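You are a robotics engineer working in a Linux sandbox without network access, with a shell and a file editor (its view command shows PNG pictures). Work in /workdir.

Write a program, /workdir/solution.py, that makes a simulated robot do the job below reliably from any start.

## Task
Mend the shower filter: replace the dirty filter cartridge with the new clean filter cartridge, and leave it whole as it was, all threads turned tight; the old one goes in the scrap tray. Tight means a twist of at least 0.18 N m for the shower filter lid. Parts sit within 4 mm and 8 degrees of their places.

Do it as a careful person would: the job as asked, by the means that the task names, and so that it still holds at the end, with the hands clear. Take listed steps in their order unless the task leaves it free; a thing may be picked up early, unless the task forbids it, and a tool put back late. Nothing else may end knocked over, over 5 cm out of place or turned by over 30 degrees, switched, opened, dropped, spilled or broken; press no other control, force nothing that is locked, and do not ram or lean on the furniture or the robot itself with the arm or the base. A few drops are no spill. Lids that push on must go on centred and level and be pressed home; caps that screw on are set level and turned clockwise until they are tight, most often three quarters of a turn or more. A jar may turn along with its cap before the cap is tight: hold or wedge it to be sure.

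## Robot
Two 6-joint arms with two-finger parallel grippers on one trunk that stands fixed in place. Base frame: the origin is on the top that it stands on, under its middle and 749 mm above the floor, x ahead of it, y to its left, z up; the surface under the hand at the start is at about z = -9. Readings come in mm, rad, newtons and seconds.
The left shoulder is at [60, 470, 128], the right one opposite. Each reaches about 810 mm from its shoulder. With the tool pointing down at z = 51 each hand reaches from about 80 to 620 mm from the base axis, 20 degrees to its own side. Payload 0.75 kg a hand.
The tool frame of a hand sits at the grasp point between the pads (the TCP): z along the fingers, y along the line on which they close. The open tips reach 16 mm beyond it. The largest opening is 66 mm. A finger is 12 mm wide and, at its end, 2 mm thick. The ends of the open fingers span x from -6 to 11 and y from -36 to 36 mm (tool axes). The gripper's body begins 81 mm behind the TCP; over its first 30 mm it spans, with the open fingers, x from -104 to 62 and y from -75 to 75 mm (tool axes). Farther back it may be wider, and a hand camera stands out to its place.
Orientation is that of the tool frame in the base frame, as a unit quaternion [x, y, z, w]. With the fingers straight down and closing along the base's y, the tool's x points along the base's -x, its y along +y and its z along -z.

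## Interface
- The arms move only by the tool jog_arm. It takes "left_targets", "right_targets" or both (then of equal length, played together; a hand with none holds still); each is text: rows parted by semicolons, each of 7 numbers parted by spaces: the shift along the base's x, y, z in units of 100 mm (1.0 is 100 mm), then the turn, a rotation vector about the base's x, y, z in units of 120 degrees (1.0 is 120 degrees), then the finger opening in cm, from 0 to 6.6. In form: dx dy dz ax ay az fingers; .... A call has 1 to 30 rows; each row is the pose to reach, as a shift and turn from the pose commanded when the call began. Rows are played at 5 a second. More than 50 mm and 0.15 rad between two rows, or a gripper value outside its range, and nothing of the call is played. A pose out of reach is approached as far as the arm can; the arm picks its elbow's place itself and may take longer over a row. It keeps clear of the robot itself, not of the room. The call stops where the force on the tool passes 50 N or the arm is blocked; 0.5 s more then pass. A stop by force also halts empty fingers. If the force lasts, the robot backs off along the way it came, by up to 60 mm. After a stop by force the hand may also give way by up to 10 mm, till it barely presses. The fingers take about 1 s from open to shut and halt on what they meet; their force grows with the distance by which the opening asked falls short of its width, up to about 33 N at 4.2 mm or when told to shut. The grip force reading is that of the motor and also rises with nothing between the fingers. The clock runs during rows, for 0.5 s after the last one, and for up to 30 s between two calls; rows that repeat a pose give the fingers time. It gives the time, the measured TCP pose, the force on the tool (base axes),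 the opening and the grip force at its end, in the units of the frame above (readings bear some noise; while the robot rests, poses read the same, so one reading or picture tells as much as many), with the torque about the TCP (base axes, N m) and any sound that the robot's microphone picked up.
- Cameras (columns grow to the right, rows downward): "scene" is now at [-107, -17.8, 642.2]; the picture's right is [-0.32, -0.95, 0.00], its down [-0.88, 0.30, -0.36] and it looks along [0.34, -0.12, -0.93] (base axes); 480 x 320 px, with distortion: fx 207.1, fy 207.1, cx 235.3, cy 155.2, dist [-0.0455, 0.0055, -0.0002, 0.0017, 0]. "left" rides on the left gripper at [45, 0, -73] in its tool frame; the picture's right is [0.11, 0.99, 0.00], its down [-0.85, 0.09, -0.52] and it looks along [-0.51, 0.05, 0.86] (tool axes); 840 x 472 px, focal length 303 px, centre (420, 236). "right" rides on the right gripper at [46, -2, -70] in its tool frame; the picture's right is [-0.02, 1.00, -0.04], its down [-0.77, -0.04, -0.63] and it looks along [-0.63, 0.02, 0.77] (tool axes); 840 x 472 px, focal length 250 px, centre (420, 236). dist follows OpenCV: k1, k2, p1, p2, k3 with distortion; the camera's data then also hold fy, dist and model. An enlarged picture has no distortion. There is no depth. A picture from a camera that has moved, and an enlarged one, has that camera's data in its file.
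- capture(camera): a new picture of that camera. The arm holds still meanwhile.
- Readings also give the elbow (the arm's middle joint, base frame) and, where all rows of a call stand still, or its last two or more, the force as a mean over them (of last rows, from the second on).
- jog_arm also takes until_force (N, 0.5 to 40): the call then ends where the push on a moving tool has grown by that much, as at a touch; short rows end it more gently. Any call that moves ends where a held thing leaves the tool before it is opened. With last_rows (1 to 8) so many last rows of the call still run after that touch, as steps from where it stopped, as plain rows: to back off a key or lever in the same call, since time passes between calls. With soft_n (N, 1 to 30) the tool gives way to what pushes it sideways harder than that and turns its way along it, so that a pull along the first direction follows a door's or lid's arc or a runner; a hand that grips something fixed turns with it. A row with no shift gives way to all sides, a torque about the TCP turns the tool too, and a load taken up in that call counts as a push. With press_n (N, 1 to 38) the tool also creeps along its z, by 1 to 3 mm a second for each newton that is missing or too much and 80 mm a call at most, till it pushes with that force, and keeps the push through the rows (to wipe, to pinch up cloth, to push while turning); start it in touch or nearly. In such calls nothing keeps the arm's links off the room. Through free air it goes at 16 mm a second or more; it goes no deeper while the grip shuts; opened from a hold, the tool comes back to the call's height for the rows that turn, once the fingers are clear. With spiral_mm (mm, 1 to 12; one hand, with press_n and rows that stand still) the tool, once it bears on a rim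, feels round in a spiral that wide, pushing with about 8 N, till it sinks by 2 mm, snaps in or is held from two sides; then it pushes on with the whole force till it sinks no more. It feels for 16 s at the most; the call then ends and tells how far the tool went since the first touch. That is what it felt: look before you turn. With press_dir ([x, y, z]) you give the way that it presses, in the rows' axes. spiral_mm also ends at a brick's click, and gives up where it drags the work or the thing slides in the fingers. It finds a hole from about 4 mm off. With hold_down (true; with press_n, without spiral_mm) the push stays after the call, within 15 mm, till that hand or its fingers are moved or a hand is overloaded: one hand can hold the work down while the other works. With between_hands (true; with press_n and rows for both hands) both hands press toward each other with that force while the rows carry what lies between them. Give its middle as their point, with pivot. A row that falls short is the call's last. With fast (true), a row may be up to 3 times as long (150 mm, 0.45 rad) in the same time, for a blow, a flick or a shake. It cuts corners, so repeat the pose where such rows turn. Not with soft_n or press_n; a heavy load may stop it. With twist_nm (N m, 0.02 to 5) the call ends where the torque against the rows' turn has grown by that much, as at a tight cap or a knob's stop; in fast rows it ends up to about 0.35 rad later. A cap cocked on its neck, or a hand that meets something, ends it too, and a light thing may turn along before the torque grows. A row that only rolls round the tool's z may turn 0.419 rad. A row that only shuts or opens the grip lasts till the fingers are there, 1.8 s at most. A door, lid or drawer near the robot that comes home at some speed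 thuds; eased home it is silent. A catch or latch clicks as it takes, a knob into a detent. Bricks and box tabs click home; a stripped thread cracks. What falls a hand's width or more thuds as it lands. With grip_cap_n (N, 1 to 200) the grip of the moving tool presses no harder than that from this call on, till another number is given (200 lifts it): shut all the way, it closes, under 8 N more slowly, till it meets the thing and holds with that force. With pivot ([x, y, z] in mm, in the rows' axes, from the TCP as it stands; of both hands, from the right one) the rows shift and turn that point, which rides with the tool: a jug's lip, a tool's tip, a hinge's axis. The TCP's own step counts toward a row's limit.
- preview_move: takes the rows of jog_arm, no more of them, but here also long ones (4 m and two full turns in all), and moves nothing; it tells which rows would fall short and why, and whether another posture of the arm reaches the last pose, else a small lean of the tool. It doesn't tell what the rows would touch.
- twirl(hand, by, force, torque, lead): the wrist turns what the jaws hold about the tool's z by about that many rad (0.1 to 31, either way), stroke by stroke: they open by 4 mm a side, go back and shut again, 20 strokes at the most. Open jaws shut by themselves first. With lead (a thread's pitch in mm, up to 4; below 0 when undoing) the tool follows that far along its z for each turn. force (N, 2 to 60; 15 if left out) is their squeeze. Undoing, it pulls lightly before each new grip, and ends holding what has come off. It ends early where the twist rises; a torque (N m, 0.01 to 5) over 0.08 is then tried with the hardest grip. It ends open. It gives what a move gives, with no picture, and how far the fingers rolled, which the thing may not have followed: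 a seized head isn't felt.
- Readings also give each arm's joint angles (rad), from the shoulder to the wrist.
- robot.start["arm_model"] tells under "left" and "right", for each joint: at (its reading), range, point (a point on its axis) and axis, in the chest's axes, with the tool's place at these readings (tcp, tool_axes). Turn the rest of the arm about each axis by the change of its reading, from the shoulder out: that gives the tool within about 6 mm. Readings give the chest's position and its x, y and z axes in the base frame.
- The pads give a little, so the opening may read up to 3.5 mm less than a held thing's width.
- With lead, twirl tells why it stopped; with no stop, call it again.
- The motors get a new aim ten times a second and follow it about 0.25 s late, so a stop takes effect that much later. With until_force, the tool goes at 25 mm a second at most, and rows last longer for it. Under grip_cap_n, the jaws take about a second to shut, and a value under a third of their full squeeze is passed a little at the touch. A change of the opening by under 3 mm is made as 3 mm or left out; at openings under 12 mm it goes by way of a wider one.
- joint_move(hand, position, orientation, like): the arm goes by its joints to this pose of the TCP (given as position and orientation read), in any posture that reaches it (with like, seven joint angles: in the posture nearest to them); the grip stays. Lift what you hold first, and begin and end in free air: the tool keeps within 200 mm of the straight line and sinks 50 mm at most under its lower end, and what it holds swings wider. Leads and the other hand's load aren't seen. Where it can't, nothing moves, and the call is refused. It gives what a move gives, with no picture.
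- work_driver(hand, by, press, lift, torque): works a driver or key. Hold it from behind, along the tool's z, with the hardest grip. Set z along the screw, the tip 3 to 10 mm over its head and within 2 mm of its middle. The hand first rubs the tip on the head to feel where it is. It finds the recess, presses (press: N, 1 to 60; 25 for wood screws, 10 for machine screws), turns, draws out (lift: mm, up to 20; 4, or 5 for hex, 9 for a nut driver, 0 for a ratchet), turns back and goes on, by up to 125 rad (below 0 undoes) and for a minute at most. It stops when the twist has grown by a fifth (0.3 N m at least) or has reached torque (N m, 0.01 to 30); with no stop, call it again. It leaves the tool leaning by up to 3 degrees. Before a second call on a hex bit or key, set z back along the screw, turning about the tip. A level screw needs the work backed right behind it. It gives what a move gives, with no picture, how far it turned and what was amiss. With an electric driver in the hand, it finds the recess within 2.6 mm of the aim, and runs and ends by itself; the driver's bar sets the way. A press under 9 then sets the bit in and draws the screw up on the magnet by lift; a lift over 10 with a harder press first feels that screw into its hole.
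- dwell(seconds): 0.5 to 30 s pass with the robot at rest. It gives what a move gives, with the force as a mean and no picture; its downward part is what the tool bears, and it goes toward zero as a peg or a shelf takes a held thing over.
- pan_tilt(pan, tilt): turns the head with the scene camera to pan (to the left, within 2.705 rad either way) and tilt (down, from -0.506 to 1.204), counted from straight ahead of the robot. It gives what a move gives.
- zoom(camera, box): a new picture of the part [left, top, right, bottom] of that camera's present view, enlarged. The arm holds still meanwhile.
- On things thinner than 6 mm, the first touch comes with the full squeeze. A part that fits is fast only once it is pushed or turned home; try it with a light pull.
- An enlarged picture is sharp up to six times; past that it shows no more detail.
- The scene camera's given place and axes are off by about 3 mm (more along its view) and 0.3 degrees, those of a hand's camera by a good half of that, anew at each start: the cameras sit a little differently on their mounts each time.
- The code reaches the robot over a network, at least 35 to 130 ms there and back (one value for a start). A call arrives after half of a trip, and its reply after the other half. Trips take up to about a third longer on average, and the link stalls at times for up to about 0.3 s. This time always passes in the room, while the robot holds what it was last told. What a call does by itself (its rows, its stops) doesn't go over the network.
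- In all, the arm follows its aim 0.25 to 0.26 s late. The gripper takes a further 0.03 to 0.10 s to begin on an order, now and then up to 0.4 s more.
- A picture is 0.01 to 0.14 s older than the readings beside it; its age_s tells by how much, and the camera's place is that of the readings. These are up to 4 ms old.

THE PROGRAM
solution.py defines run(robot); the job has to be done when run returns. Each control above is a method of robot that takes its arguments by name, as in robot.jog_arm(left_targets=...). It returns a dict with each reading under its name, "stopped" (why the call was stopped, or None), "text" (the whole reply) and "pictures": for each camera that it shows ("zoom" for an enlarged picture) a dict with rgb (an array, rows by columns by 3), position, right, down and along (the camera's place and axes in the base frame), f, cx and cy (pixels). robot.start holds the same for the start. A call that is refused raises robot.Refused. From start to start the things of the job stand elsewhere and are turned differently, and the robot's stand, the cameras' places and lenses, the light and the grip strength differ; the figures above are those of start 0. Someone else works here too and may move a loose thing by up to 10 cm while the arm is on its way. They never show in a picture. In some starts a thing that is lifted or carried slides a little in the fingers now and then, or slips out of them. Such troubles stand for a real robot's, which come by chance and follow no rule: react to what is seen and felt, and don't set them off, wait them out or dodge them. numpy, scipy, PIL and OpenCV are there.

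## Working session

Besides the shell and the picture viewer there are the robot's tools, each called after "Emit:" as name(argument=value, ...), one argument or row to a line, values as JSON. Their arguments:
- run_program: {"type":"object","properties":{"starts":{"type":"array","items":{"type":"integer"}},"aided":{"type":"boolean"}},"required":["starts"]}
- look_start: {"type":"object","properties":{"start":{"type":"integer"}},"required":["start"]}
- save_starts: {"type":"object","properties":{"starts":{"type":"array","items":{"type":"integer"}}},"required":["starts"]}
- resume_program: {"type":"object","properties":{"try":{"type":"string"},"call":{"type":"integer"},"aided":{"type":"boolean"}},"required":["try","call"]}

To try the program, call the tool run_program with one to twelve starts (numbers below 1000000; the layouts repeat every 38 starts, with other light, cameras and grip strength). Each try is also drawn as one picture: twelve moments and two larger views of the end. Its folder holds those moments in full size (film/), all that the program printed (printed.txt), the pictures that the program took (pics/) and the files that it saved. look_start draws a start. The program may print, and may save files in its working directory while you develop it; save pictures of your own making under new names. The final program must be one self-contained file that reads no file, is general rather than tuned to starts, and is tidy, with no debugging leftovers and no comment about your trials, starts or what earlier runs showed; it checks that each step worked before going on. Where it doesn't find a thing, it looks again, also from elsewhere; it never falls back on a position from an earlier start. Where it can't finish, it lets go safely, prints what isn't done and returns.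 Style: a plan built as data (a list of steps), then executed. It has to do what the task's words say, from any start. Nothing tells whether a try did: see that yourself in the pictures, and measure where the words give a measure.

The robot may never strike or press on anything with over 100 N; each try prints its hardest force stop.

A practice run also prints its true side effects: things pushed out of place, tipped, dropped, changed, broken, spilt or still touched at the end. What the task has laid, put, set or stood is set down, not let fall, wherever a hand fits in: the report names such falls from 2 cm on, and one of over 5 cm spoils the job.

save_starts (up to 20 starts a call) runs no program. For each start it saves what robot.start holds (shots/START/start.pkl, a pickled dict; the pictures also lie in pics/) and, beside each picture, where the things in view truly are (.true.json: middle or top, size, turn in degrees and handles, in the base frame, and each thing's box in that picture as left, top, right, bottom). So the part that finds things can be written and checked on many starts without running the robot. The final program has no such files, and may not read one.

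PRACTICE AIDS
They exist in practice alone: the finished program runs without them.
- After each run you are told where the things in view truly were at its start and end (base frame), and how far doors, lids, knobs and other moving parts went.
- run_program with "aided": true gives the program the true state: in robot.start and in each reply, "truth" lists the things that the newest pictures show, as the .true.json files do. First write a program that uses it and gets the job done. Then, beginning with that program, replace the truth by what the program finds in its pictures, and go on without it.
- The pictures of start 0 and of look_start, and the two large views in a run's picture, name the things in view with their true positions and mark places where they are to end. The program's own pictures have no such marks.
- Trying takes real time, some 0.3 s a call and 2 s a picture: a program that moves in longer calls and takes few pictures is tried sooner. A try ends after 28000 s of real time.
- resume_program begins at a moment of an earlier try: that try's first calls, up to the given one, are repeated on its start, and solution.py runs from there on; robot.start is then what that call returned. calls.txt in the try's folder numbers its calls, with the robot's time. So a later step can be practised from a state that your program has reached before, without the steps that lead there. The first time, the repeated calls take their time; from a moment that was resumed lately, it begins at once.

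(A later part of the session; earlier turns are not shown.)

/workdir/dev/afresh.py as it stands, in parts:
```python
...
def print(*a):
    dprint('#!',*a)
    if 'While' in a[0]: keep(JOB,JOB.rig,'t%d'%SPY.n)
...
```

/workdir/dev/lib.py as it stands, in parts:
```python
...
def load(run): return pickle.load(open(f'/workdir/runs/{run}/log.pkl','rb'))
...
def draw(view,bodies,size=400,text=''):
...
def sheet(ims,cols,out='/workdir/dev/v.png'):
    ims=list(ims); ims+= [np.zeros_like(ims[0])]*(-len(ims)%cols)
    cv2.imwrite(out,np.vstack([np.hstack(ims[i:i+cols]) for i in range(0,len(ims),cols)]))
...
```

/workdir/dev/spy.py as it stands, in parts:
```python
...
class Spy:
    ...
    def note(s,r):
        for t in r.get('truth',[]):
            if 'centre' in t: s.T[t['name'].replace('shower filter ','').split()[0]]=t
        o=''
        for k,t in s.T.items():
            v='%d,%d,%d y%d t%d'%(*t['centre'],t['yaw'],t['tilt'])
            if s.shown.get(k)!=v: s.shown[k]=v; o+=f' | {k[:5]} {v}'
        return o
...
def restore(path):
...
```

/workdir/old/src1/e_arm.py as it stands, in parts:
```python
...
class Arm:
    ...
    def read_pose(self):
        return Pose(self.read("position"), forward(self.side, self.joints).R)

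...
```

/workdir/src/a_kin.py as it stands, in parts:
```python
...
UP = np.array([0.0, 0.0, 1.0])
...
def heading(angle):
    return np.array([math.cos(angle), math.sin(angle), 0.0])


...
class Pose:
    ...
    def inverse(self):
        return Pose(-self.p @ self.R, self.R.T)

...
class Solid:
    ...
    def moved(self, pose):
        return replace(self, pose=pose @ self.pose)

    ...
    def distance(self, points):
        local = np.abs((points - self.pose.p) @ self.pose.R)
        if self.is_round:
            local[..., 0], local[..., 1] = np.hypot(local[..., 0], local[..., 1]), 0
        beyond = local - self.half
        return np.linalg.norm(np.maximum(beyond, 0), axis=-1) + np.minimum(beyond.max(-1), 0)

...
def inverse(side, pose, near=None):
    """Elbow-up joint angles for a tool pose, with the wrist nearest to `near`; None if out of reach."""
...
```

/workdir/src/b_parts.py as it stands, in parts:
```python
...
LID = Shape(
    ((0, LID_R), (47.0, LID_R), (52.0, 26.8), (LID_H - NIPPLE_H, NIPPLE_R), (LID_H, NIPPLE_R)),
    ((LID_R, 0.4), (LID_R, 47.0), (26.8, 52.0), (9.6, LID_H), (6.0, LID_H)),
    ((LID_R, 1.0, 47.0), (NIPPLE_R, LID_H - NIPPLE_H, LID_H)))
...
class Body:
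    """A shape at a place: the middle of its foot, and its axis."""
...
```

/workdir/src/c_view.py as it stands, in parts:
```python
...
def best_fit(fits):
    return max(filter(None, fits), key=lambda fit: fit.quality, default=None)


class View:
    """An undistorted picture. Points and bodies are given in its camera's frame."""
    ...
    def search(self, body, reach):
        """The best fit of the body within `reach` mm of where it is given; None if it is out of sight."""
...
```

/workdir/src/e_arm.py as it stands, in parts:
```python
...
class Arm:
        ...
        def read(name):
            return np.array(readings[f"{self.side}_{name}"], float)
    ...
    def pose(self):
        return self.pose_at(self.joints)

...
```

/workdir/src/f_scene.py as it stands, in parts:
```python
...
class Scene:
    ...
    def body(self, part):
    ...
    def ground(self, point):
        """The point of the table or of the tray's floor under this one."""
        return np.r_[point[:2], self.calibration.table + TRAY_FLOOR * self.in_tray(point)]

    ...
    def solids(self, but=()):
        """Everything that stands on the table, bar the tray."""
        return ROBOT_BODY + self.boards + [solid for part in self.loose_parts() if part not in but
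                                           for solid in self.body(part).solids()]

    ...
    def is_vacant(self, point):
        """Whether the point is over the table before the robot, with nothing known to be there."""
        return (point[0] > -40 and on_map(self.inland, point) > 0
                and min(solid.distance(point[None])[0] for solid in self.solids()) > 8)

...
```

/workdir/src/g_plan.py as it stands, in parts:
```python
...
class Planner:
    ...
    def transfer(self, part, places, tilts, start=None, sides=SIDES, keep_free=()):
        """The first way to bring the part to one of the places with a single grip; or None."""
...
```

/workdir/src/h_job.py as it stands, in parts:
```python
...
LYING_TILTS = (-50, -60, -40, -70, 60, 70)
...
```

```bash
cd /workdir && cat src/e_arm.py; ls dev; cat dev/mk.sh; cat dev/st.py
```

```text
# ---------------------------------------------------------------- the arms

WIDE_OPEN = 66.0
POSE_WEIGHT = np.array([1, 1, 1, 200, 200, 200.0])
FRICTION = np.radians([0.33, 0.46, 0.45, 0.17, 0.15, 0.27])     # how far a joint trails its aim
LINK_BOXES = (                          # (link, spans along its x, y, z); link 6 is the tool
    (1, (-25, 80), (-52, 52), (0, 220)),
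    (1, (-25, 80), (-52, 52), (220, 325)),
    (2, (-25, 200), (-52, 52), (-24, 24)),
    (3, (0, 115), (-42, 42), (-47, 25)),
    (6, (-36, 24), (-30, 30), (-220, -100)),
    (6, (-27, 27), (-75, 75), (-102, -70)),
    (6, (-58, -27), (-25, 25), (-136, -100)),
    (6, (-110, -58), (-25, 25), (-136, -90)))
CAMERA_BOX = ((27, 62), (-9, 9), (-92, -70))
FINGER_SLICES = ((8.5, 5, 16, 4), (12, 12, 4, -12), (17, 22, -12, -30), (25, 33, -30, -70))   # half width, depth, z


def sag(joints):
    """How far gravity draws the soft joints from their aims."""
    frames = link_frames("right", np.r_[0, joints[1:]])
    upper, fore = (frames[2].p - frames[1].p)[0] / 300, (frames[4].p - frames[2].p)[0] / 300
    hand = frames[6].R[:, 2]
    moment = np.cross(hand, -UP)
    return np.radians([0, 0.1 + 0.5 * upper + 0.31 * fore + 0.06 * hand[0], 0.1 + 0.79 * fore + 0.16 * hand[0],
                       0.75 * moment @ frames[3].R[:, 0], 0.1 * moment @ frames[4].R[:, 1], 0])


def joint_steps(side, joints, pose):
    """The small joint changes that take the tool to a nearby pose."""
    slopes, here = jacobian(side, joints) * POSE_WEIGHT[:, None], forward(side, joints)
    miss = np.r_[pose.p - here.p, turn_vector(pose.R @ here.R.T)] * POSE_WEIGHT
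    return np.linalg.solve(slopes.T @ slopes + 100 * np.eye(6), slopes.T @ miss)


class Arm:
    """One arm, moved by true (calibrated) poses."""

    def __init__(self, rig, side):
        self.rig, self.side = rig, side
        self.opening = WIDE_OPEN
        self.signs = np.array([-1, 1, 1, -1, 1, -1]) if side == "left" else 1
        self.take(rig.robot.start)
        self.aim = forward(side, self.joints)   # the pose last commanded
        self.trim = np.zeros(6)                 # learnt: the lead that the joints need besides friction and sag
        self.blocked_at = []                    # postures in which it has met something on its way

    def take(self, readings):
        def read(name):
            return np.array(readings[f"{self.side}_{name}"], float)
        joints = read("joint angles")[[0, 1, 3, 4, 5, 6]] * self.signs
        self.joints = joints + joint_steps(self.side, joints, Pose(read("position"), forward(self.side, joints).R))
        self.width = float(read("gripper_width"))
        self.twist = abs(read("wrist_torque") @ self.pose.R[:, 2])

    @property
    def pose(self):
        return self.pose_at(self.joints)

    def pose_at(self, joints):
        return self.rig.calibration.frames(self.side, joints)[-1]

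    def solve(self, pose, near=None):
        return self.rig.calibration.solve(self.side, pose, near)

    def solids(self, joints=None, opening=None):
        """Boxes round the arm: its root first, the camera last."""
        frames = self.rig.calibration.frames(self.side, self.joints if joints is None else joints)
        gap = (self.width if opening is None else opening) / 2
        return ([Solid.box(frames[link], *spans) for link, *spans in LINK_BOXES]
                + [Solid.box(frames[6], (PAD[0] - half, PAD[0] + half), (sign * gap, sign * (gap + depth)), span)
                   for half, depth, *span in FINGER_SLICES for sign in (-1, 1)]
                + [Solid.box(frames[6], *CAMERA_BOX)])

    def sweep(self, pose, distance):
        """The arm's solids at this pose and drawn back from it, with the fingers wide open."""
        postures = (self.solve(pose.backed(back)) for back in (0, distance))
        return [solid for joints in postures if joints is not None for solid in self.solids(joints, WIDE_OPEN)]

    def order(self, aim, control, **arguments):
        reply = self.rig.call(control, **arguments)
        hindrance = reply["stopped"] or next((key for key in reply if "out of reach" in key), None)
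        self.aim = forward(self.side, self.joints) if hindrance else aim
        if hindrance:
            if control == "joint_move" and "held thing" not in hindrance:
                self.blocked_at.append(self.joints)
            raise Trouble(f"the {self.side} arm was held up: {hindrance}")

    def play(self, aims):
        """Command these poses, one a row."""
        for first in range(0, len(aims), 30):
            rows = aims[first:first + 30]
            numbers = [(*(aim.p - self.aim.p) / 100, *np.degrees(turn_vector(aim.R @ self.aim.R.T)) / 120,
                        self.opening / 10) for aim in rows]
            text = ";".join(" ".join(f"{v:.6f}" for v in row) for row in numbers)
            self.order(rows[-1], "jog_arm", **{f"{self.side}_targets": text})

    def aim_for(self, joints, slack):
        return forward(self.side, joints + slack - sag(joints) + self.trim)

    def retrim(self, slack):
        """Learn from where a move through free air has ended."""
        lead = joint_steps(self.side, self.joints, self.aim) + sag(self.joints) - self.trim
        excess = lead - np.where(np.abs(slack) < FRICTION, np.clip(lead, -FRICTION, FRICTION), slack)
        self.trim = np.clip(self.trim + 0.35 * np.clip(excess, -0.012, 0.012), -0.015, 0.015)

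    def glide(self, joints):
        """Go to a posture by the joints."""
        slack = np.clip(8 * (joints - self.joints), -FRICTION, FRICTION)
        aim = self.aim_for(joints, slack)
        self.order(aim, "joint_move", hand=self.side, position=aim.p.tolist(),
                   orientation=Rotation.from_matrix(aim.R).as_quat().tolist(),
                   like=np.insert(joints * self.signs, 2, 0).tolist())
        self.retrim(slack)

    def follow(self, path, touching=False):
        """Go through joint angles, one set a row, leading each joint by its friction and sag."""
        previous, slack, aims = self.joints, np.zeros(6), []
        moves = np.abs(np.array(path) - previous).max(0) > 0.001
        for joints in path:
            slack = np.clip(slack + 8 * (joints - previous) * moves, -FRICTION, FRICTION)
            aims.append(self.aim_for(joints, slack))
            previous = joints
        self.play(aims + aims[-1:])
        if not touching:
            self.retrim(slack)

    def line(self, goal, step=10.0, touching=False):
        start, path = self.pose, [self.joints]
        distance, angle = start.gap(goal)
        count = max(1, math.ceil(distance / step), math.ceil(angle / 0.1))
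        for share in np.arange(1, count + 1) / count:
            path.append(self.solve(start.toward(goal, share), path[-1]))
            if path[-1] is None:
                raise Trouble(f"the {self.side} arm cannot reach that far")
        self.follow(path[1:], touching)

    def settle(self, goal, within=1.0, point=PAD, height_within=1.5):
        """Go to a nearby pose, and creep on until this point of the tool is in its place."""
        for attempt in range(8):
            miss, leeway = self.pose.apply(point) - goal.apply(point), 1 + 0.1 * attempt
            if (length(miss[:2]) < within * leeway and abs(miss[2]) < height_within * leeway
                    and self.pose.gap(goal)[1] < 0.012 * leeway):
                return
            self.line(goal, step=6.0)
        if self.pose.gap(goal)[0] > 4 * max(within, height_within):
            raise Trouble(f"the {self.side} hand does not come to its place")

    def bear(self, shift=ORIGIN):
        """Lean on what the hand touches as if to move by this shift; with none, ease off."""
        self.line(self.pose.shifted(shift), step=4.0, touching=True)

    def roll(self, angle, rise=0.0):
        """Roll the hand about its own axis."""
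        count = max(1, math.ceil(abs(angle) / 0.4))
        self.play([Pose(self.aim.p + share * rise * UP, self.aim.R @ about(2, share * angle))
                   for share in np.arange(1, count + 1) / count])

    def fingers(self, opening):
        if opening != self.opening:
            self.opening = opening
            self.play([self.aim] * 3)


class Rig:
    """The robot with its arms, its cameras and their calibration."""

    def __init__(self, robot):
        self.robot = robot
        self.calibration = Calibration()
        self.arms = {side: Arm(self, side) for side in SIDES}
        self.lenses = {name: View(picture, name) for name, picture in robot.start["pictures"].items()}
        self.mounts = {side: forward(side, arm.joints).inverse() @ self.lenses[side].read_pose
                       for side, arm in self.arms.items()}

    def call(self, control, **arguments):
        try:
            reply = getattr(self.robot, control)(**arguments)
        except self.robot.Refused as refusal:
            raise Refusal(f"the robot refused {control}: {refusal}") from refusal
        if "left_position" in reply:
            for arm in self.arms.values():
                arm.take(reply)
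        return reply

    def turn_head(self, pan, tilt):
        self.call("pan_tilt", pan=pan, tilt=tilt)
        self.lenses["scene"] = View(self.call("capture", camera="scene")["pictures"]["scene"], "scene")

    def lens(self, camera):
        """The camera's full view as it stands now (its picture is an old one)."""
        lens = self.lenses[camera]
        if camera != "scene":
            lens.joints = self.arms[camera].joints
            lens.read_pose = forward(camera, lens.joints) @ self.mounts[camera]
        return lens

    def picture(self, camera, points, margin=0.0):
        """A new picture, enlarged on these points and `margin` mm around them."""
        lens = self.lens(camera)
        seen = self.calibration.camera_pose(lens).inverse().apply(np.reshape(points, (-1, 3)))
        pixels, border = lens.pixels(seen), margin * lens.f / np.maximum(seen[:, 2:], 30)
        low, high = np.clip([(pixels - border).min(0), (pixels + border).max(0)], 0, lens.size)
        finest = max(1 / 6, lens.f / max(seen[:, 2].mean(), 30) / 3.5)
        half = lens.size / 2 * min(1.0, max(finest, *((high - low) / lens.size)))
        middle = np.clip((low + high) / 2, half, lens.size - half)
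        if camera != "scene" and half[0] > 0.45 * lens.size[0]:
            picture = self.call("capture", camera=camera)["pictures"][camera]
        else:
            box = [int(v) for v in (*middle - half, *middle + half)]
            picture = self.call("zoom", camera=camera, box=box)["pictures"]["zoom"]
        return View(picture, camera, lens.joints)


afresh.py
base.py
carve.py
ctl.py
ctl2.py
ctl3.py
ctl4.py
drop.py
drop_.py
ed.py
exp1.py
exp10.py
exp11.py
exp12.py
exp2.py
exp3.py
exp4.py
exp5.py
exp6.py
exp7.py
exp8.py
exp9.py
fake.py
fake_.py
falseq.py
fitk.py
fitk2.py
full.py
fullp.py
kin.py
leaf.py
lib.py
lint.py
lose.py
lose_.py
m0.png
m12.png
m24.png
m36.png
maps.pkl
mk.sh
mont.py
nk.py
pl1.py
pl2.py
pl3.py
pr.sh
probe.py
rep.py
seg.sh
showfit.py
spy.py
st.py
survey.pkl
sv0.py
sv1.py
sv2.py
t1.py
t2.py
t3.py
t4.py
t_008_zoom.png
t_048_right.png
t_091_left.png
t_143_left.png
tab.py
tex1.py
v.png
wide.py
zerr.py
#!/bin/sh
cd /workdir; cat src/[a-y]_*.py dev/spy.py dev/$1.py > solution.py; python3 -m py_compile solution.py
exec(open('/workdir/dev/lib.py').read())
import time
_s=open('/workdir/dev/spy.py').read(); exec(_s[_s.index('def restore'):_s.index('def hook')])
```

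```bash
cd /workdir && cat dev/spy.py dev/full.py dev/drop.py dev/lib.py; echo ------; cat dev/drop_.py; cat src/a_kin.py | sed -n 1,140p
```

```text
import builtins, pickle, traceback
np.set_printoptions(precision=1,suppress=True,linewidth=200)
_out=open('out.txt','w')
def dprint(*a): builtins.print(*a,file=_out,flush=True)
class Spy:
    def __init__(s,robot):
        global SPY; SPY=s
        s.r=robot; s.start=robot.start; s.Refused=robot.Refused; s.n=0; s.last=robot.start; s.T={}; s.shown={}
        s.note(robot.start)
    def note(s,r):
        for t in r.get('truth',[]):
            if 'centre' in t: s.T[t['name'].replace('shower filter ','').split()[0]]=t
        o=''
        for k,t in s.T.items():
            v='%d,%d,%d y%d t%d'%(*t['centre'],t['yaw'],t['tilt'])
            if s.shown.get(k)!=v: s.shown[k]=v; o+=f' | {k[:5]} {v}'
        return o
    def __getattr__(s,name):
        def f(**k):
            try: r=getattr(s.r,name)(**k); s.n+=1
            except s.Refused as e: s.n+=1; dprint('#! REFUSED',s.n,np.round(k.get('like',0),1)); raise
            if 't' in r: s.last=r
            o=f'  {s.n} {name[:4]} '+' '.join(f'{a}={np.round(b,2) if isinstance(b,(float,list)) else b}' for a,b in k.items() if 'targets' not in a and a not in('box','like','orientation'))
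            for h in ('left','right'):
                if h+'_targets' in k:
                    rows=k[h+'_targets'].split(';'); w=np.array(rows[-1].split(),float); o+='%s n%d d(%.1f %.1f %.1f) r%.0f'%(h[0].upper(),len(rows),*w[:3]*100,np.linalg.norm(w[3:6])*120)
                    if 't' in r: o+=' > (%.1f %.1f %.1f) q%.2f F(%.0f %.0f %.0f) T%.2f w%.1f'%(*r[h+'_position'],r[h+'_joint angles'][6],*r[h+'_ft_force'],r[h+'_wrist_torque'][2],r[h+'_gripper_width'])
            ex={a:b for a,b in r.items() if a not in s.KEYS and 'allow' not in a and 'mean' not in a and 'times' not in a and not a.startswith(('left_','right_'))}
            if r['stopped']: o+=f' STOP {r["stopped"]}'
            if ex: o+=f' EXTRA {ex}'
            dprint(o+s.note(r))
            return r
        return f
    KEYS={'stopped','text','t','chest position','chest axes','head pan, tilt','pictures','truth','taken','arm_model','stops so far'}

def keep(obj,rig,name='state'):
    r=rig.robot; rig.robot=None
    def flat(o,seen):
        for g in ('CARTRIDGE','LID','EMPTY_HOUSING','OPEN_FILTER','CLOSED_FILTER'):
            if o is globals()[g]: return ('G',g)
        if isinstance(o,(list,tuple)) and not hasattr(o,'_fields'): return ('L',type(o).__name__,[flat(x,seen) for x in o])
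        if isinstance(o,dict): return ('D',{k:flat(v,seen) for k,v in o.items()})
        if hasattr(o,'__dict__') and type(o).__name__ in globals():
            if id(o) in seen: return ('R',id(o))
            seen[id(o)]=o; return ('O',type(o).__name__,id(o),{k:flat(v,seen) for k,v in o.__dict__.items() if k not in('rgb','dx','dy')})
        return ('V',o)
    pickle.dump(flat(obj,{}),open(name+'.pkl','wb')); rig.robot=r
def restore(path):
    def build(f,seen):
        if f[0]=='G': return globals()[f[1]]
        if f[0]=='L': return (list if f[1]=='list' else tuple)([build(x,seen) for x in f[2]])
        if f[0]=='D': return {k:build(v,seen) for k,v in f[1].items()}
        if f[0]=='R': return seen[f[1]]
        if f[0]=='O':
            o=object.__new__(globals()[f[1]]); seen[f[2]]=o
            o.__dict__.update({k:build(v,seen) for k,v in f[3].items()}); return o
        return f[1]
    return build(pickle.load(open(path,'rb')),{})

def hook(cls,name,before=None,after=None):
    if not hasattr(cls,name): return
    f=getattr(cls,name)
    def g(*a,**k):
        if before: dprint(before(*a,**k))
        r=f(*a,**k)
        if after: dprint(after(r,*a,**k))
        return r
    setattr(cls,name,g)
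def terr(S,part,body=None):
    k={'filter':'housing'}.get(part.name,part.name.split()[0]); t=SPY.T.get(k)
    if not t or not part.known: return ''
    b=body or S.body(part); c=b.at(39) if k=='housing' else b.middle
    return ' err %s'%(c-t['centre'])
_fit=View.fit
def _f(s,*a,**k):
    global LASTFIT; r=_fit(s,*a,**k); LASTFIT='none' if r is None else 'q%.2f pl%.1f~%.1f'%(r.quality,r.body.play,r.play_sd); return r
View.fit=_f
_search=View.search; REC=open('fits.pkl','wb')
def _se(s,b,reach):
    global LASTFIT; r=_search(s,b,reach); LASTFIT='none' if r is None else 'q%.2f pl%.1f~%.1f'%(r.quality,r.body.play,r.play_sd)
    record(s,b,reach,r and r.body); return r
def record(s,b,reach,r):
    nm=lambda b:b and ([g for g in ('CARTRIDGE','LID','EMPTY_HOUSING','OPEN_FILTER','CLOSED_FILTER') if b.shape is globals()[g]][0],b.foot,b.axis,b.scale,b.play)
    pickle.dump(dict(n=SPY.n,cam=s.camera,jpg=cv2.imencode('.jpg',s.rgb.astype(np.uint8),[1,97,cv2.IMWRITE_JPEG_SAMPLING_FACTOR,cv2.IMWRITE_JPEG_SAMPLING_FACTOR_444])[1],f=s.f,c=s.centre,joints=s.joints,rp=(s.read_pose.p,s.read_pose.R),tc=(s.to_camera.p,s.to_camera.R),
        bl=[(x.pose.p,x.pose.R,x.half,x.is_round) for x in s.blockers],b=nm(b),reach=reach,r=nm(r),T=dict(SPY.T)),REC); REC.flush()
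View.search=_se
_refit=View.refit
def _re(s,b,tool):
    global LASTFIT; r=_refit(s,b,tool); LASTFIT='none' if r is None else 'q%.2f'%r.quality
    record(s,b,(tool.p,tool.R),r and r.body); return r
View.refit=_re
_su=Calibration.surprise; SU=[]
def _s(s,x): r=_su(s,x); SU.append(round(r,1)); return r
Calibration.surprise=_s
def _sight(r,S,cam,part,*a,**k):
    o=f' sight {cam} {part.name} {r} {LASTFIT} su{SU}'+terr(S,S.whole(part)); SU.clear(); return o
hook(Scene,'sight',after=_sight)
hook(Scene,'find',after=lambda r,S,cam,part,**k:f'# find {cam} {part.name} {r}'+terr(S,part))
hook(Scene,'review',after=lambda r,S:'# review MOVED' if r else ' review ok')
hook(Scene,'check_grip',after=lambda r,S,p:f' grip {p.name} {LASTFIT} top{p.body.top} ax{np.degrees(p.body.axis[:2])}'+terr(S,p))
hook(Handler,'lower',after=lambda r,J,p,l:f'# lower {p.name} {r:.1f}'+terr(J.scene,p))
hook(Handler,'pick',before=lambda J,p,t:f'# pick {p.name} {t.arm.side} tilt {t.tilt}')
hook(Repair,'hold_housing',before=lambda J,h:f'# hold {h.holder.side} range {h.most-h.least:.1f}')
hook(Repair,'grip_lid',after=lambda r,J,h,az:f' regrip {LASTFIT} play {(J.scene.lid.raised-LID_SEAT)*J.calibration.scale:.1f}')
hook(Repair,'comes_off',after=lambda r,J,a:f'# comes_off {r}')
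hook(Repair,'release_housing',after=lambda r,J:f'# released {LASTFIT}')
TW=[]; _tw=Repair.twist
def _t(s,a): r=_tw(s,a); TW.append(int(100*r)); return r
Repair.twist=_t
def _res(r,J,h): o=f'# resists {r:.2f} wide {h.wide} idle {np.mean(J.idle_twists):.2f} {TW}'; TW.clear(); return o
hook(Repair,'wring',after=_res)
def showcal(c):
    sd=np.sqrt(np.diag(c.spread))
    dprint('# table %.1f~%.1f scale %.3f'%(c.table,sd[0],c.scale),*['%s %s~%s'%(h[0],np.degrees(c.x[c.OFFSETS[h]]),np.degrees(sd[c.OFFSETS[h]])) for h in SIDES])
def print(*a):
    dprint('#!',*a)
    if 'While' in a[0]: keep(JOB,JOB.rig,'t%d'%SPY.n)
def _wrap(st):
    def act(job):
        global JOB; JOB=job
        dprint('## ',st.act.__name__,SPY.n,SPY.last['t']); keep(job,job.rig,'s%d'%SPY.n); st.act(job)
        if st.act.__name__ in('calibrate','put_lid_on'): showcal(job.calibration)
    return Step(st.aim,act,st.is_done)
PLAN=[_wrap(s) for s in PLAN]
_run=run
def run(robot):
    robot=Spy(robot)
    try: _run(robot)
    except Exception: dprint('#! CRASH',traceback.format_exc()[-900:].replace('\n','\n#'))
    dprint('#= calls',robot.n,'t',robot.last['t'],'cpu %.0f'%__import__('time').process_time())
FQ=[]; _s2=View.search
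def _se2(s,b,reach):
    r=_s2(s,b,reach); FQ.append((int(reach),r and round(r.quality,2))); return r
View.search=_se2
def _fih(r,S,c,p): o=f'#P in_housing {p.name} {r} {FQ[-1:]}'; FQ.clear(); return o
hook(Scene,'find_in_housing',after=_fih)
def _cf(r,S,c,p,b): o=f'#P confirm {c} {p.name} {r} at{b.middle[:2].round()} {"up" if b.axis[2]>.5 else "lying"} {max(q or 0 for _,q in FQ[:3]) if FQ else None} {COL}'; FQ.clear(); COL.clear(); return o
hook(Scene,'confirm',before=lambda *a:FQ.clear() or ' c',after=_cf)
COL=[]; _ld=Scene.looks_dirty
def _l(S,view,body):
    facing = unit(np.cross(body.axis, np.cross(body.axis, body.middle))) * body.radius
    points = np.array([[body.at(height) + turn(swing * body.axis) @ facing for height in range(68, 86, 2)] for swing in (-0.6, -0.3, 0, 0.3, 0.6)])
    COL.extend(sample(view.rgb, view.pixels(points)).mean((0, 1)).astype(int).tolist()); return _ld(S,view,body)
Scene.looks_dirty=_l
DROPPED=set(); _carry=Handler.carry; WHICH=('lid','dirty cartridge','clean cartridge')
def _c(J,part,arrivals):
    if part.name in WHICH and part.name not in DROPPED:
        DROPPED.add(part.name); arm=part.hand; S=J.scene; P=J.planner; other=J.arms[OTHER[arm.side]]
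        rng=np.random.default_rng(int(abs(J.calibration.table)*1000))
        for place,az in itertools.islice(P.arrivals(part,P.spots(part,S.body(part).foot,other.sweep(other.pose,45),room=45)),0,40,3):
            pose=J.poised(part,place+30*UP,az); pose=pose.turned(turn(heading(rng.uniform(0,6.3))*(0.95 if part is S.lid else 0.45)),place+40*UP)
            if arm.solve(pose) is not None and P.route(arm,pose):
                J.travel(arm,pose); dprint('#P DROP',part.name); arm.fingers(66.); arm.play([arm.aim]*8); arm.fingers(0.0)
                raise Trouble('the held thing left the tool (test)')
    return _carry(J,part,arrivals)
Handler.carry=_c
def print(*a):
    dprint('#!',*a)
    if 'While' in a[0]: keep(JOB,JOB.rig,'t%d'%SPY.n)
def _wrap(st):
    def act(job):
        global JOB; JOB=job
        dprint('## ',st.act.__name__,SPY.n,SPY.last['t']); keep(job,job.rig,'s%d'%SPY.n); st.act(job)
        if st.act.__name__ in('calibrate','put_lid_on'): showcal(job.calibration)
    return Step(st.aim,act,st.is_done)
PLAN=[_wrap(s) for s in PLAN]
_run=run
def run(robot):
    robot=Spy(robot)
    try: _run(robot)
    except Exception: dprint('#! CRASH',traceback.format_exc()[-900:].replace('\n','\n#'))
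    dprint('#= calls',robot.n,'t',robot.last['t'],'cpu %.0f'%__import__('time').process_time())
import glob,pickle,json,sys
for _f in sorted(glob.glob('/workdir/src/[a-y]_*.py')): exec(compile(open(_f).read(),_f,'exec'))
np.set_printoptions(precision=2,suppress=True,linewidth=200)
def load(run): return pickle.load(open(f'/workdir/runs/{run}/log.pkl','rb'))
def truths(st,log=()):
    T={}
    for r in [st]+[l[2] for l in log]:
        for t in r.get('truth',[]):
            if 'centre' in t: T.setdefault(t['name'].replace('shower filter ','').split()[0],t)
    return T
def draw(view,bodies,size=400,text=''):
    pts=[view.pixels(b.outline(np.zeros(3))[0]) for b in bodies]
    P=np.clip(np.vstack(pts),0,view.size); c=(P.min(0)+P.max(0))/2; h=max(20,(P.max(0)-P.min(0)).max()*.6); k=size/2/h
    M=np.array([[k,0,size/2-k*c[0]],[0,k,size/2-k*c[1]]])
    im=cv2.warpAffine((255*(view.rgb[...,::-1]/255)**.7).astype(np.uint8),M,(size,size),flags=cv2.INTER_CUBIC)
    for p,col in zip(pts[::-1],((0,255,0),(0,0,255),(0,255,255))):
        for u,v in p@M[:,:2].T+M[:,2]:
            if 0<=u<size-1 and 0<=v<size-1: im[int(round(v)),int(round(u))]=col
    cv2.putText(im,text,(2,14),0,.45,(0,255,255),1)
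    return im
def sheet(ims,cols,out='/workdir/dev/v.png'):
    ims=list(ims); ims+= [np.zeros_like(ims[0])]*(-len(ims)%cols)
    cv2.imwrite(out,np.vstack([np.hstack(ims[i:i+cols]) for i in range(0,len(ims),cols)]))
def getq(l,h):
    if h=='scene': return None
    q=np.array(l[h+'_joint angles'])[[0,1,3,4,5,6]]
    return q*[-1,1,1,-1,1,-1] if h=='left' else q
def showcal(c):
    sd=np.sqrt(np.diag(c.spread))
    print('table %.2f+-%.2f scale %.4f+-%.4f'%(c.table,sd[0],c.scale,sd[1]),'sites',c.x[38:],'scene',c.x[2:5],np.degrees(c.x[5:8]))
    for h in SIDES: print(h,np.degrees(c.x[c.OFFSETS[h]]),'+-',np.degrees(sd[c.OFFSETS[h]]),c.x[c.SHIFT[h]],'cam',c.x[c.MOUNT[h]][:3])

def fits(run):
    f=open(f'/workdir/runs/{run}/fits.pkl','rb')
    while True:
        try: d=pickle.load(f)
        except EOFError: return
        R=d['rp'][1]; v=View(dict(rgb=cv2.imdecode(d['jpg'],1),f=d['f'],cx=d['c'][0],cy=d['c'][1],position=d['rp'][0],right=R[:,0],down=R[:,1],along=R[:,2]),d['cam'],d['joints'])
        v.to_camera=Pose(*d['tc']); v.blockers=[Solid(Pose(p,R),h,r) for p,R,h,r in d['bl']]
        mk=lambda b:b and Body(globals()[b[0]],*b[1:])
        d.update(v=v,name=d['b'][0],b=mk(d['b']),r=mk(d['r'])); yield d
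------
DROPPED=set(); _carry=Handler.carry; WHICH=('lid','dirty cartridge','clean cartridge')
def _c(J,part,arrivals):
    if part.name in WHICH and part.name not in DROPPED:
        DROPPED.add(part.name); arm=part.hand; S=J.scene; P=J.planner; other=J.arms[OTHER[arm.side]]
        rng=np.random.default_rng(int(abs(J.calibration.table)*1000))
        for place,az in itertools.islice(P.arrivals(part,P.spots(part,S.body(part).foot,other.sweep(other.pose,45),room=45)),0,40,3):
            pose=J.poised(part,place+30*UP,az); pose=pose.turned(turn(heading(rng.uniform(0,6.3))*(0.95 if part is S.lid else 0.45)),place+40*UP)
            if arm.solve(pose) is not None and P.route(arm,pose):
                J.travel(arm,pose); dprint('#P DROP',part.name); arm.fingers(66.); arm.play([arm.aim]*8); arm.fingers(0.0)
                raise Trouble('the held thing left the tool (test)')
    return _carry(J,part,arrivals)
Handler.carry=_c
"""Replace the shower filter's dirty cartridge with the clean one.

The parts are found by fitting their outlines to the cameras' pictures, and the same sightings calibrate
the arms. One hand holds the housing from the side while the other turns the lid from above.
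The steps are listed in PLAN, at the end. Lengths are in mm, in the base frame unless noted.
"""
import collections
import contextlib
import functools
import itertools
import math
from dataclasses import dataclass, replace
from typing import Callable

import cv2
import numpy as np
from scipy.spatial.transform import Rotation

UP = np.array([0.0, 0.0, 1.0])
ORIGIN = np.zeros(3)
SIDES = ("left", "right")
OTHER = {"left": "right", "right": "left"}
INWARD = {"left": -1, "right": 1}   # the way that an arm swings toward the middle


class Trouble(Exception):
    """Something did not work out."""


class Refusal(Trouble):
    """The robot has refused a call; nothing has moved."""


class NoRoom(Trouble):
    """No posture or place keeps as clear of things as is wanted."""


# ---------------------------------------------------------------- geometry

def unit(v):
    return v / (np.linalg.norm(v, axis=-1, keepdims=True) + 1e-12)


def length(v):
    return float(np.linalg.norm(v))


def wrap(angle):
    return (angle + math.pi) % (2 * math.pi) - math.pi


def heading(angle):
    return np.array([math.cos(angle), math.sin(angle), 0.0])


def around(*radii):
    """The origin, and rings of six level offsets from it."""
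    return [ORIGIN] + [radius * heading(sixth * math.pi / 3) for radius in radii for sixth in range(6)]


def turn(vector):
    return Rotation.from_rotvec(vector).as_matrix()


def turn_vector(matrix):
    return Rotation.from_matrix(matrix).as_rotvec()


def degrees_between(a, b):
    return math.degrees(math.atan2(length(np.cross(a, b)), a @ b))


def turn_onto(a, b):
    """The smallest rotation that takes direction a to direction b."""
    return turn(unit(np.cross(a, b)) * math.radians(degrees_between(a, b)))


def across(axis):
    """Two unit vectors square to the axis and to each other."""
    first = unit(np.cross(axis, np.eye(3)[np.argmin(np.abs(axis))]))
    return first, np.cross(axis, first)


def about(index, angle):
    c, s = math.cos(angle), math.sin(angle)
    i, j = (index + 1) % 3, (index + 2) % 3
    matrix = np.eye(3)
    matrix[i, i], matrix[j, j], matrix[i, j], matrix[j, i] = c, c, -s, s
    return matrix


def lattice(xs, ys):
    """Points of the plane z = 0, xs by ys by 3."""
    return np.stack(np.meshgrid(xs, ys, [0.0], indexing="ij"), -1)[:, :, 0]


@dataclass(frozen=True, eq=False)
class Pose:
    p: np.ndarray
    R: np.ndarray

    def __matmul__(self, other):
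        return Pose(self.p + self.R @ other.p, self.R @ other.R)

    def inverse(self):
        return Pose(-self.p @ self.R, self.R.T)

    def apply(self, points):
        return self.p + points @ self.R.T

    def shifted(self, by):
        return Pose(self.p + by, self.R)

    def backed(self, distance):
        return self.shifted(-distance * self.R[:, 2])

    def turned(self, matrix, pivot):
        return Pose(pivot + matrix @ (self.p - pivot), matrix @ self.R)

    def toward(self, other, share):
        spin = turn_vector(other.R @ self.R.T)
        return Pose(self.p + share * (other.p - self.p), turn(share * spin) @ self.R)

    def gap(self, other):
        """Distance (mm) and angle (rad) to another pose."""
        return length(other.p - self.p), length(turn_vector(other.R @ self.R.T))


BASE = Pose(ORIGIN, np.eye(3))


@functools.cache
def unit_skin(counts, is_round):
    """Points on the surface of the unit box or cylinder."""
    points = np.array(list(itertools.product(*(np.linspace(-1, 1, n) for n in counts))))
    points = points[np.abs(points).max(1) == 1]
    if is_round:
        points[:, :2] /= np.maximum(1, np.linalg.norm(points[:, :2], axis=1, keepdims=True))
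    return points
```

```bash
cd /workdir && ls runs/059_start2009/*.pkl; grep '^## ' runs/059_start2009/out.txt; sed -n 140,260p src/a_kin.py; cat runs/060_start2022/pics/323_zoom.json; python3 - <<'E'
import json,glob
for f in sorted(glob.glob('/workdir/runs/060_start2022/pics/3[2-6]*_zoom.json')):
    d=json.load(open(f)); print(f[-13:],[round(x) for x in d['position']],round(d['f']),round(d['cx']),round(d['cy']))
E
```

```text
runs/059_start2009/fits.pkl
runs/059_start2009/s0.pkl
runs/059_start2009/s158.pkl
runs/059_start2009/s16.pkl
runs/059_start2009/s193.pkl
runs/059_start2009/s230.pkl
runs/059_start2009/s278.pkl
runs/059_start2009/s347.pkl
runs/059_start2009/s72.pkl
##  survey 0 0.0
##  calibrate 16 4.2
##  take_lid_off 72 89.7
##  scrap_dirty_cartridge 158 198.8
##  fit_clean_cartridge 193 246.3
##  put_lid_on 230 291.8
##  tighten_lid 278 356.4
##  inspect 347 443.8


@dataclass(frozen=True, eq=False)
class Solid:
    """A box, or a cylinder along its z."""
    pose: Pose
    half: np.ndarray
    is_round: bool = False

    @staticmethod
    def box(frame, *spans):
        low, high = np.array(spans, float).T
        return Solid(Pose(frame.apply((low + high) / 2), frame.R), np.abs(high - low) / 2)

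    @staticmethod
    def rod(start, end, radius):
        start, end = np.asarray(start, float), np.asarray(end, float)
        axis = unit(end - start)
        pose = Pose((start + end) / 2, np.column_stack([*across(axis), axis]))
        return Solid(pose, np.array([radius, radius, length(end - start) / 2]), True)

    def moved(self, pose):
        return replace(self, pose=pose @ self.pose)

    def skin(self):
        return self.pose.apply(unit_skin(tuple(2 + int(h / 9) for h in self.half), self.is_round) * self.half)

    def distance(self, points):
        local = np.abs((points - self.pose.p) @ self.pose.R)
        if self.is_round:
            local[..., 0], local[..., 1] = np.hypot(local[..., 0], local[..., 1]), 0
        beyond = local - self.half
        return np.linalg.norm(np.maximum(beyond, 0), axis=-1) + np.minimum(beyond.max(-1), 0)

    def hides(self, points):
        """Which of the points it hides from the origin."""
        eye, rays = -self.pose.p @ self.pose.R, points @ self.pose.R + 1e-9
        first, second = (-self.half - eye) / rays, (self.half - eye) / rays
        enter = np.maximum(np.minimum(first, second).max(-1), 0)
        leave = np.minimum(np.maximum(first, second).min(-1), 1)
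        if not self.is_round:
            return enter < leave
        flat = rays[..., :2]
        nearest = np.clip(-flat @ eye[:2] / (flat ** 2).sum(-1), enter, leave)
        return (enter < leave) & (np.linalg.norm(eye[:2] + nearest[..., None] * flat, axis=-1) < self.half[0])


# -------------------------------------------------------------- kinematics

SHOULDER = {"left": np.array([60.0, 470.0, 128.0]), "right": np.array([60.0, -470.0, 128.0])}
LINKS = np.array([[0, 0, 0], [0, 0, 0], [59.55, 0, 300], [200, 0, 0], [100, 0, 0], [0, 0, 0]])
JOINT_AXES = (2, 1, 1, 0, 1, 0)
JOINT_ZERO = np.array([0, 0, math.pi / 2, 0, 0, 0])
JOINT_LOW = np.array([-2.9, -1.7, 0.35, -2.9, -1.72, -2.9])
JOINT_HIGH = np.array([2.9, 1.14, 2.95, 2.9, 2.12, 2.9])
UPPER_ARM, FOREARM, HAND = length(LINKS[2]), 300.0, 199.75
MOST_SPAN = UPPER_ARM + FOREARM - 4     # from the shoulder to the wrist
WRIST_TO_TOOL = np.array([[0.0, 0, 1], [0, 1, 0], [-1, 0, 0]])
PAD = np.array([2.5, 0.0, 6.0])     # middle of the finger pads, in the tool's frame


def tool_axes(azimuth, pitch):
    """Fingers along the azimuth (rad), pitched down (degrees), closing on a level line."""
    return about(2, azimuth) @ about(1, math.radians(pitch)) @ WRIST_TO_TOOL


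def bearing(side, point):
    return math.atan2(point[1] - SHOULDER[side][1], point[0] - SHOULDER[side][0])


def link_frames(side, joints):
    """The frames of the six links and, last, of the tool."""
    frames, frame = [], Pose(SHOULDER[side], np.eye(3))
    for link, axis, angle in zip(LINKS, JOINT_AXES, joints - JOINT_ZERO):
        frame = frame @ Pose(link, about(axis, angle))
        frames.append(frame)
    return frames + [frame @ Pose(np.array([HAND, 0, 0]), WRIST_TO_TOOL)]


def forward(side, joints):
    return link_frames(side, joints)[-1]


def jacobian(side, joints):
    """How the tool shifts and turns with each joint."""
    frames = link_frames(side, joints)
    axes = np.array([frame.R[:, i] for frame, i in zip(frames, JOINT_AXES)])
    return np.c_[np.cross(axes, frames[6].p - np.array([frame.p for frame in frames[:6]])), axes].T


def inverse(side, pose, near=None):
    """Elbow-up joint angles for a tool pose, with the wrist nearest to `near`; None if out of reach."""
    wrist = pose.p - HAND * pose.R[:, 2] - SHOULDER[side]
    span = length(wrist)
    if not 120 < span < MOST_SPAN:
        return None
    waist = math.atan2(wrist[1], wrist[0])
    rise = math.asin(wrist[2] / span)
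    upper = rise + math.acos((UPPER_ARM ** 2 + span ** 2 - FOREARM ** 2) / (2 * UPPER_ARM * span))
    dip = math.acos((FOREARM ** 2 + span ** 2 - UPPER_ARM ** 2) / (2 * FOREARM * span)) - rise
    shoulder = math.atan2(LINKS[2, 2], LINKS[2, 0]) - upper
    rest = (about(2, waist) @ about(1, dip)).T @ pose.R @ WRIST_TO_TOOL.T
    wanted = 0.0 if near is None else near[3]
    roll = math.atan2(rest[1, 0], -rest[2, 0]) if rest[0, 0] < 0.99999 else wanted
    if abs(wrap(roll - wanted)) > math.pi / 2:
        roll = wrap(roll + math.pi)
    rest = about(0, roll).T @ rest
    return np.array([waist, shoulder, dip - shoulder + math.pi / 2, roll,
                     math.atan2(-rest[2, 0], rest[0, 0]), math.atan2(-rest[1, 2], rest[1, 1])])


def travel_left(joints):
    """How far (rad) the joints are from the nearest end of their ranges."""
    return float(np.minimum(joints - JOINT_LOW, JOINT_HIGH - joints).min())


def reach_left(joints):
    """How much farther (mm) the arm can stretch."""
    return MOST_SPAN - length(link_frames("left", joints)[4].p - SHOULDER["left"])


{"position": [-104.1, 0.1, 642.2], "right": [0.0011, -1.0, 0.0], "down": [-0.932, -0.001, -0.3624], "along": [0.3624, 0.0004, -0.932], "f": 354.3, "cx": 240.3, "cy": 169.3, "age_s": 0.017}323_zoom.json [-104, 0, 642] 354 240 169
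324_zoom.json [-104, 0, 642] 1228 16 306
325_zoom.json [-104, 0, 642] 354 240 169
326_zoom.json [-104, 0, 642] 1201 -276 106
328_zoom.json [-104, 0, 642] 1209 630 -64
329_zoom.json [-104, 0, 642] 1205 -247 108
331_zoom.json [-104, 0, 642] 1213 649 60
332_zoom.json [-104, 0, 642] 1213 619 19
333_zoom.json [-104, 0, 642] 1224 389 545
334_zoom.json [-104, 0, 642] 1228 40 318
336_zoom.json [286, 338, 314] 675 1038 497
337_zoom.json [286, 338, 314] 436 670 376
340_zoom.json [-104, 0, 642] 1228 16 306
341_zoom.json [-104, 0, 642] 354 240 169
342_zoom.json [-104, 0, 642] 1209 630 -64
343_zoom.json [-104, 0, 642] 1201 -276 106
344_zoom.json [-104, 0, 642] 1205 -253 108
346_zoom.json [-104, 0, 642] 1203 616 -12
347_zoom.json [-104, 0, 642] 1213 619 19
348_zoom.json [-104, 0, 642] 1225 389 497
349_zoom.json [-104, 0, 642] 1220 388 556
351_zoom.json [287, -340, 320] 588 -116 537
352_zoom.json [287, -340, 320] 419 158 383
355_zoom.json [-104, 0, 642] 1228 16 306
356_zoom.json [-104, 0, 642] 354 240 169
357_zoom.json [-104, 0, 642] 1209 630 -64
358_zoom.json [-104, 0, 642] 1201 -276 106
359_zoom.json [-104, 0, 642] 1205 -253 108
360_zoom.json [-104, 0, 642] 1213 649 60
361_zoom.json [-104, 0, 642] 1213 619 19
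362_zoom.json [-104, 0, 642] 1225 389 497
364_zoom.json [-104, 0, 642] 1203 102 -147
365_zoom.json [-104, 0, 642] 1228 16 306
366_zoom.json [-104, 0, 642] 354 240 169
367_zoom.json [-104, 0, 642] 1228 40 318
368_zoom.json [-104, 0, 642] 354 240 169
369_zoom.json [-104, 0, 642] 1228 16 306
```

```bash
cd /workdir && cat > dev/t5.py <<'E'
exec(open('/workdir/dev/st.py').read())
ims=[]
for n in (326,329,343):
    d=json.load(open(f'runs/060_start2022/pics/{n}_zoom.json')); d['rgb']=cv2.imread(f'runs/060_start2022/pics/{n}_zoom.png')[...,::-1]
    v=View(d,'scene'); v.to_camera=v.read_pose.inverse()
    for dz in (0,-0.68):
        fits_=[]
        for a in np.radians(np.arange(30,130,10)):
            ax=heading(a)*math.sqrt(1-dz*dz)+dz*UP
            b=Body(LID,np.array([108,-283,23.])-ax*35*.94,ax,.94)
            fits_.append(v.search(b.moved(v.to_camera),8))
        f=best_fit(fits_); b=f.body.moved(v.read_pose)
        print(n,dz,[round(x.quality,2) for x in fits_],b.middle,b.axis)
        ims.append(draw(v,[f.body],330,'%d %.2f'%(n,f.quality)))
sheet(ims[:4],4)
E
python3 dev/t5.py
cat > dev/t6.py <<'E'
exec(open('/workdir/dev/st.py').read())
from multiprocessing import Pool
J=restore('runs/059_start2009/s230.pkl'); S,P=J.scene,J.planner
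print(S.body(S.housing).foot,S.tray.pose.p,S.calibration.scale)
def f(p):
    p=S.ground(np.array(p,float)); S.note(S.lid)
    if not S.is_vacant(p+28*UP) or min(s.distance(p[None]+20*UP)[0] for s in S.solids()+[S.tray])<30: return ' .'
    n=0
    for a in np.radians(np.arange(0,360,45)):
        S.note(S.lid,body=Body(LID,p+28.5*S.calibration.scale*UP-35*heading(a),heading(a),S.calibration.scale))
        spots=P.spots(S.lid,(p+S.body(S.housing).foot)/2)[:50:2]
        n+=P.transfer(S.lid,spots,LYING_TILTS) is not None
    return '%2d'%n
ys=range(300,-301,-60)
with Pool(8) as pool:
    for x in (400,330,260,190,120,50):
        print('%4d'%x,*pool.map(f,[(x,y,0) for y in ys]))
E
time python3 dev/t6.py; nproc
```

```text
326 0 [0.2, 0.24, 0.28, 0.31, 0.43, 0.33, 0.31, 0.28, 0.25, 0.29] [ 112.04 -281.72   16.47] [0.34 0.94 0.02]
326 -0.68 [0.66, 0.84, 0.69, 0.44, 0.41, 0.26, 0.3, 0.27, 0.28, 0.27] [ 113.85 -285.14   10.45] [ 0.54  0.52 -0.66]
329 0 [0.29, 0.22, 0.23, 0.34, 0.44, 0.34, 0.33, 0.28, 0.25, 0.28] [ 112.2  -281.73   16.37] [0.35 0.94 0.03]
329 -0.68 [0.66, 0.82, 0.67, 0.49, 0.41, 0.28, 0.28, 0.24, 0.27, 0.26] [ 114.25 -285.54    9.2 ] [ 0.54  0.53 -0.66]
343 0 [0.28, 0.24, 0.22, 0.32, 0.4, 0.34, 0.35, 0.26, 0.24, 0.27] [ 111.75 -281.25   17.36] [0.34 0.94 0.02]
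343 -0.68 [0.66, 0.83, 0.69, 0.48, 0.39, 0.33, 0.28, 0.28, 0.28, 0.29] [ 113.82 -285.12   10.51] [ 0.54  0.52 -0.66]
[143.71  54.27 -10.22] [  44.   -174.     11.34] 1.0736892575457992
 400  .  .  .  .  .  .  .  .  .  .  .
 330  6  6  .  .  .  .  .  .  .  .  .
 260  7  7  6  6  5  6  7  8  .  .  .
 190  6  7  5  5  .  5  5  6  5  6  5
 120  4  6  4  3  .  .  2  .  .  .  2
  50  3  2  2  1  .  .  .  .  .  .  1
2
real	0m9.774s
user	0m17.268s
sys	0m0.101s
```

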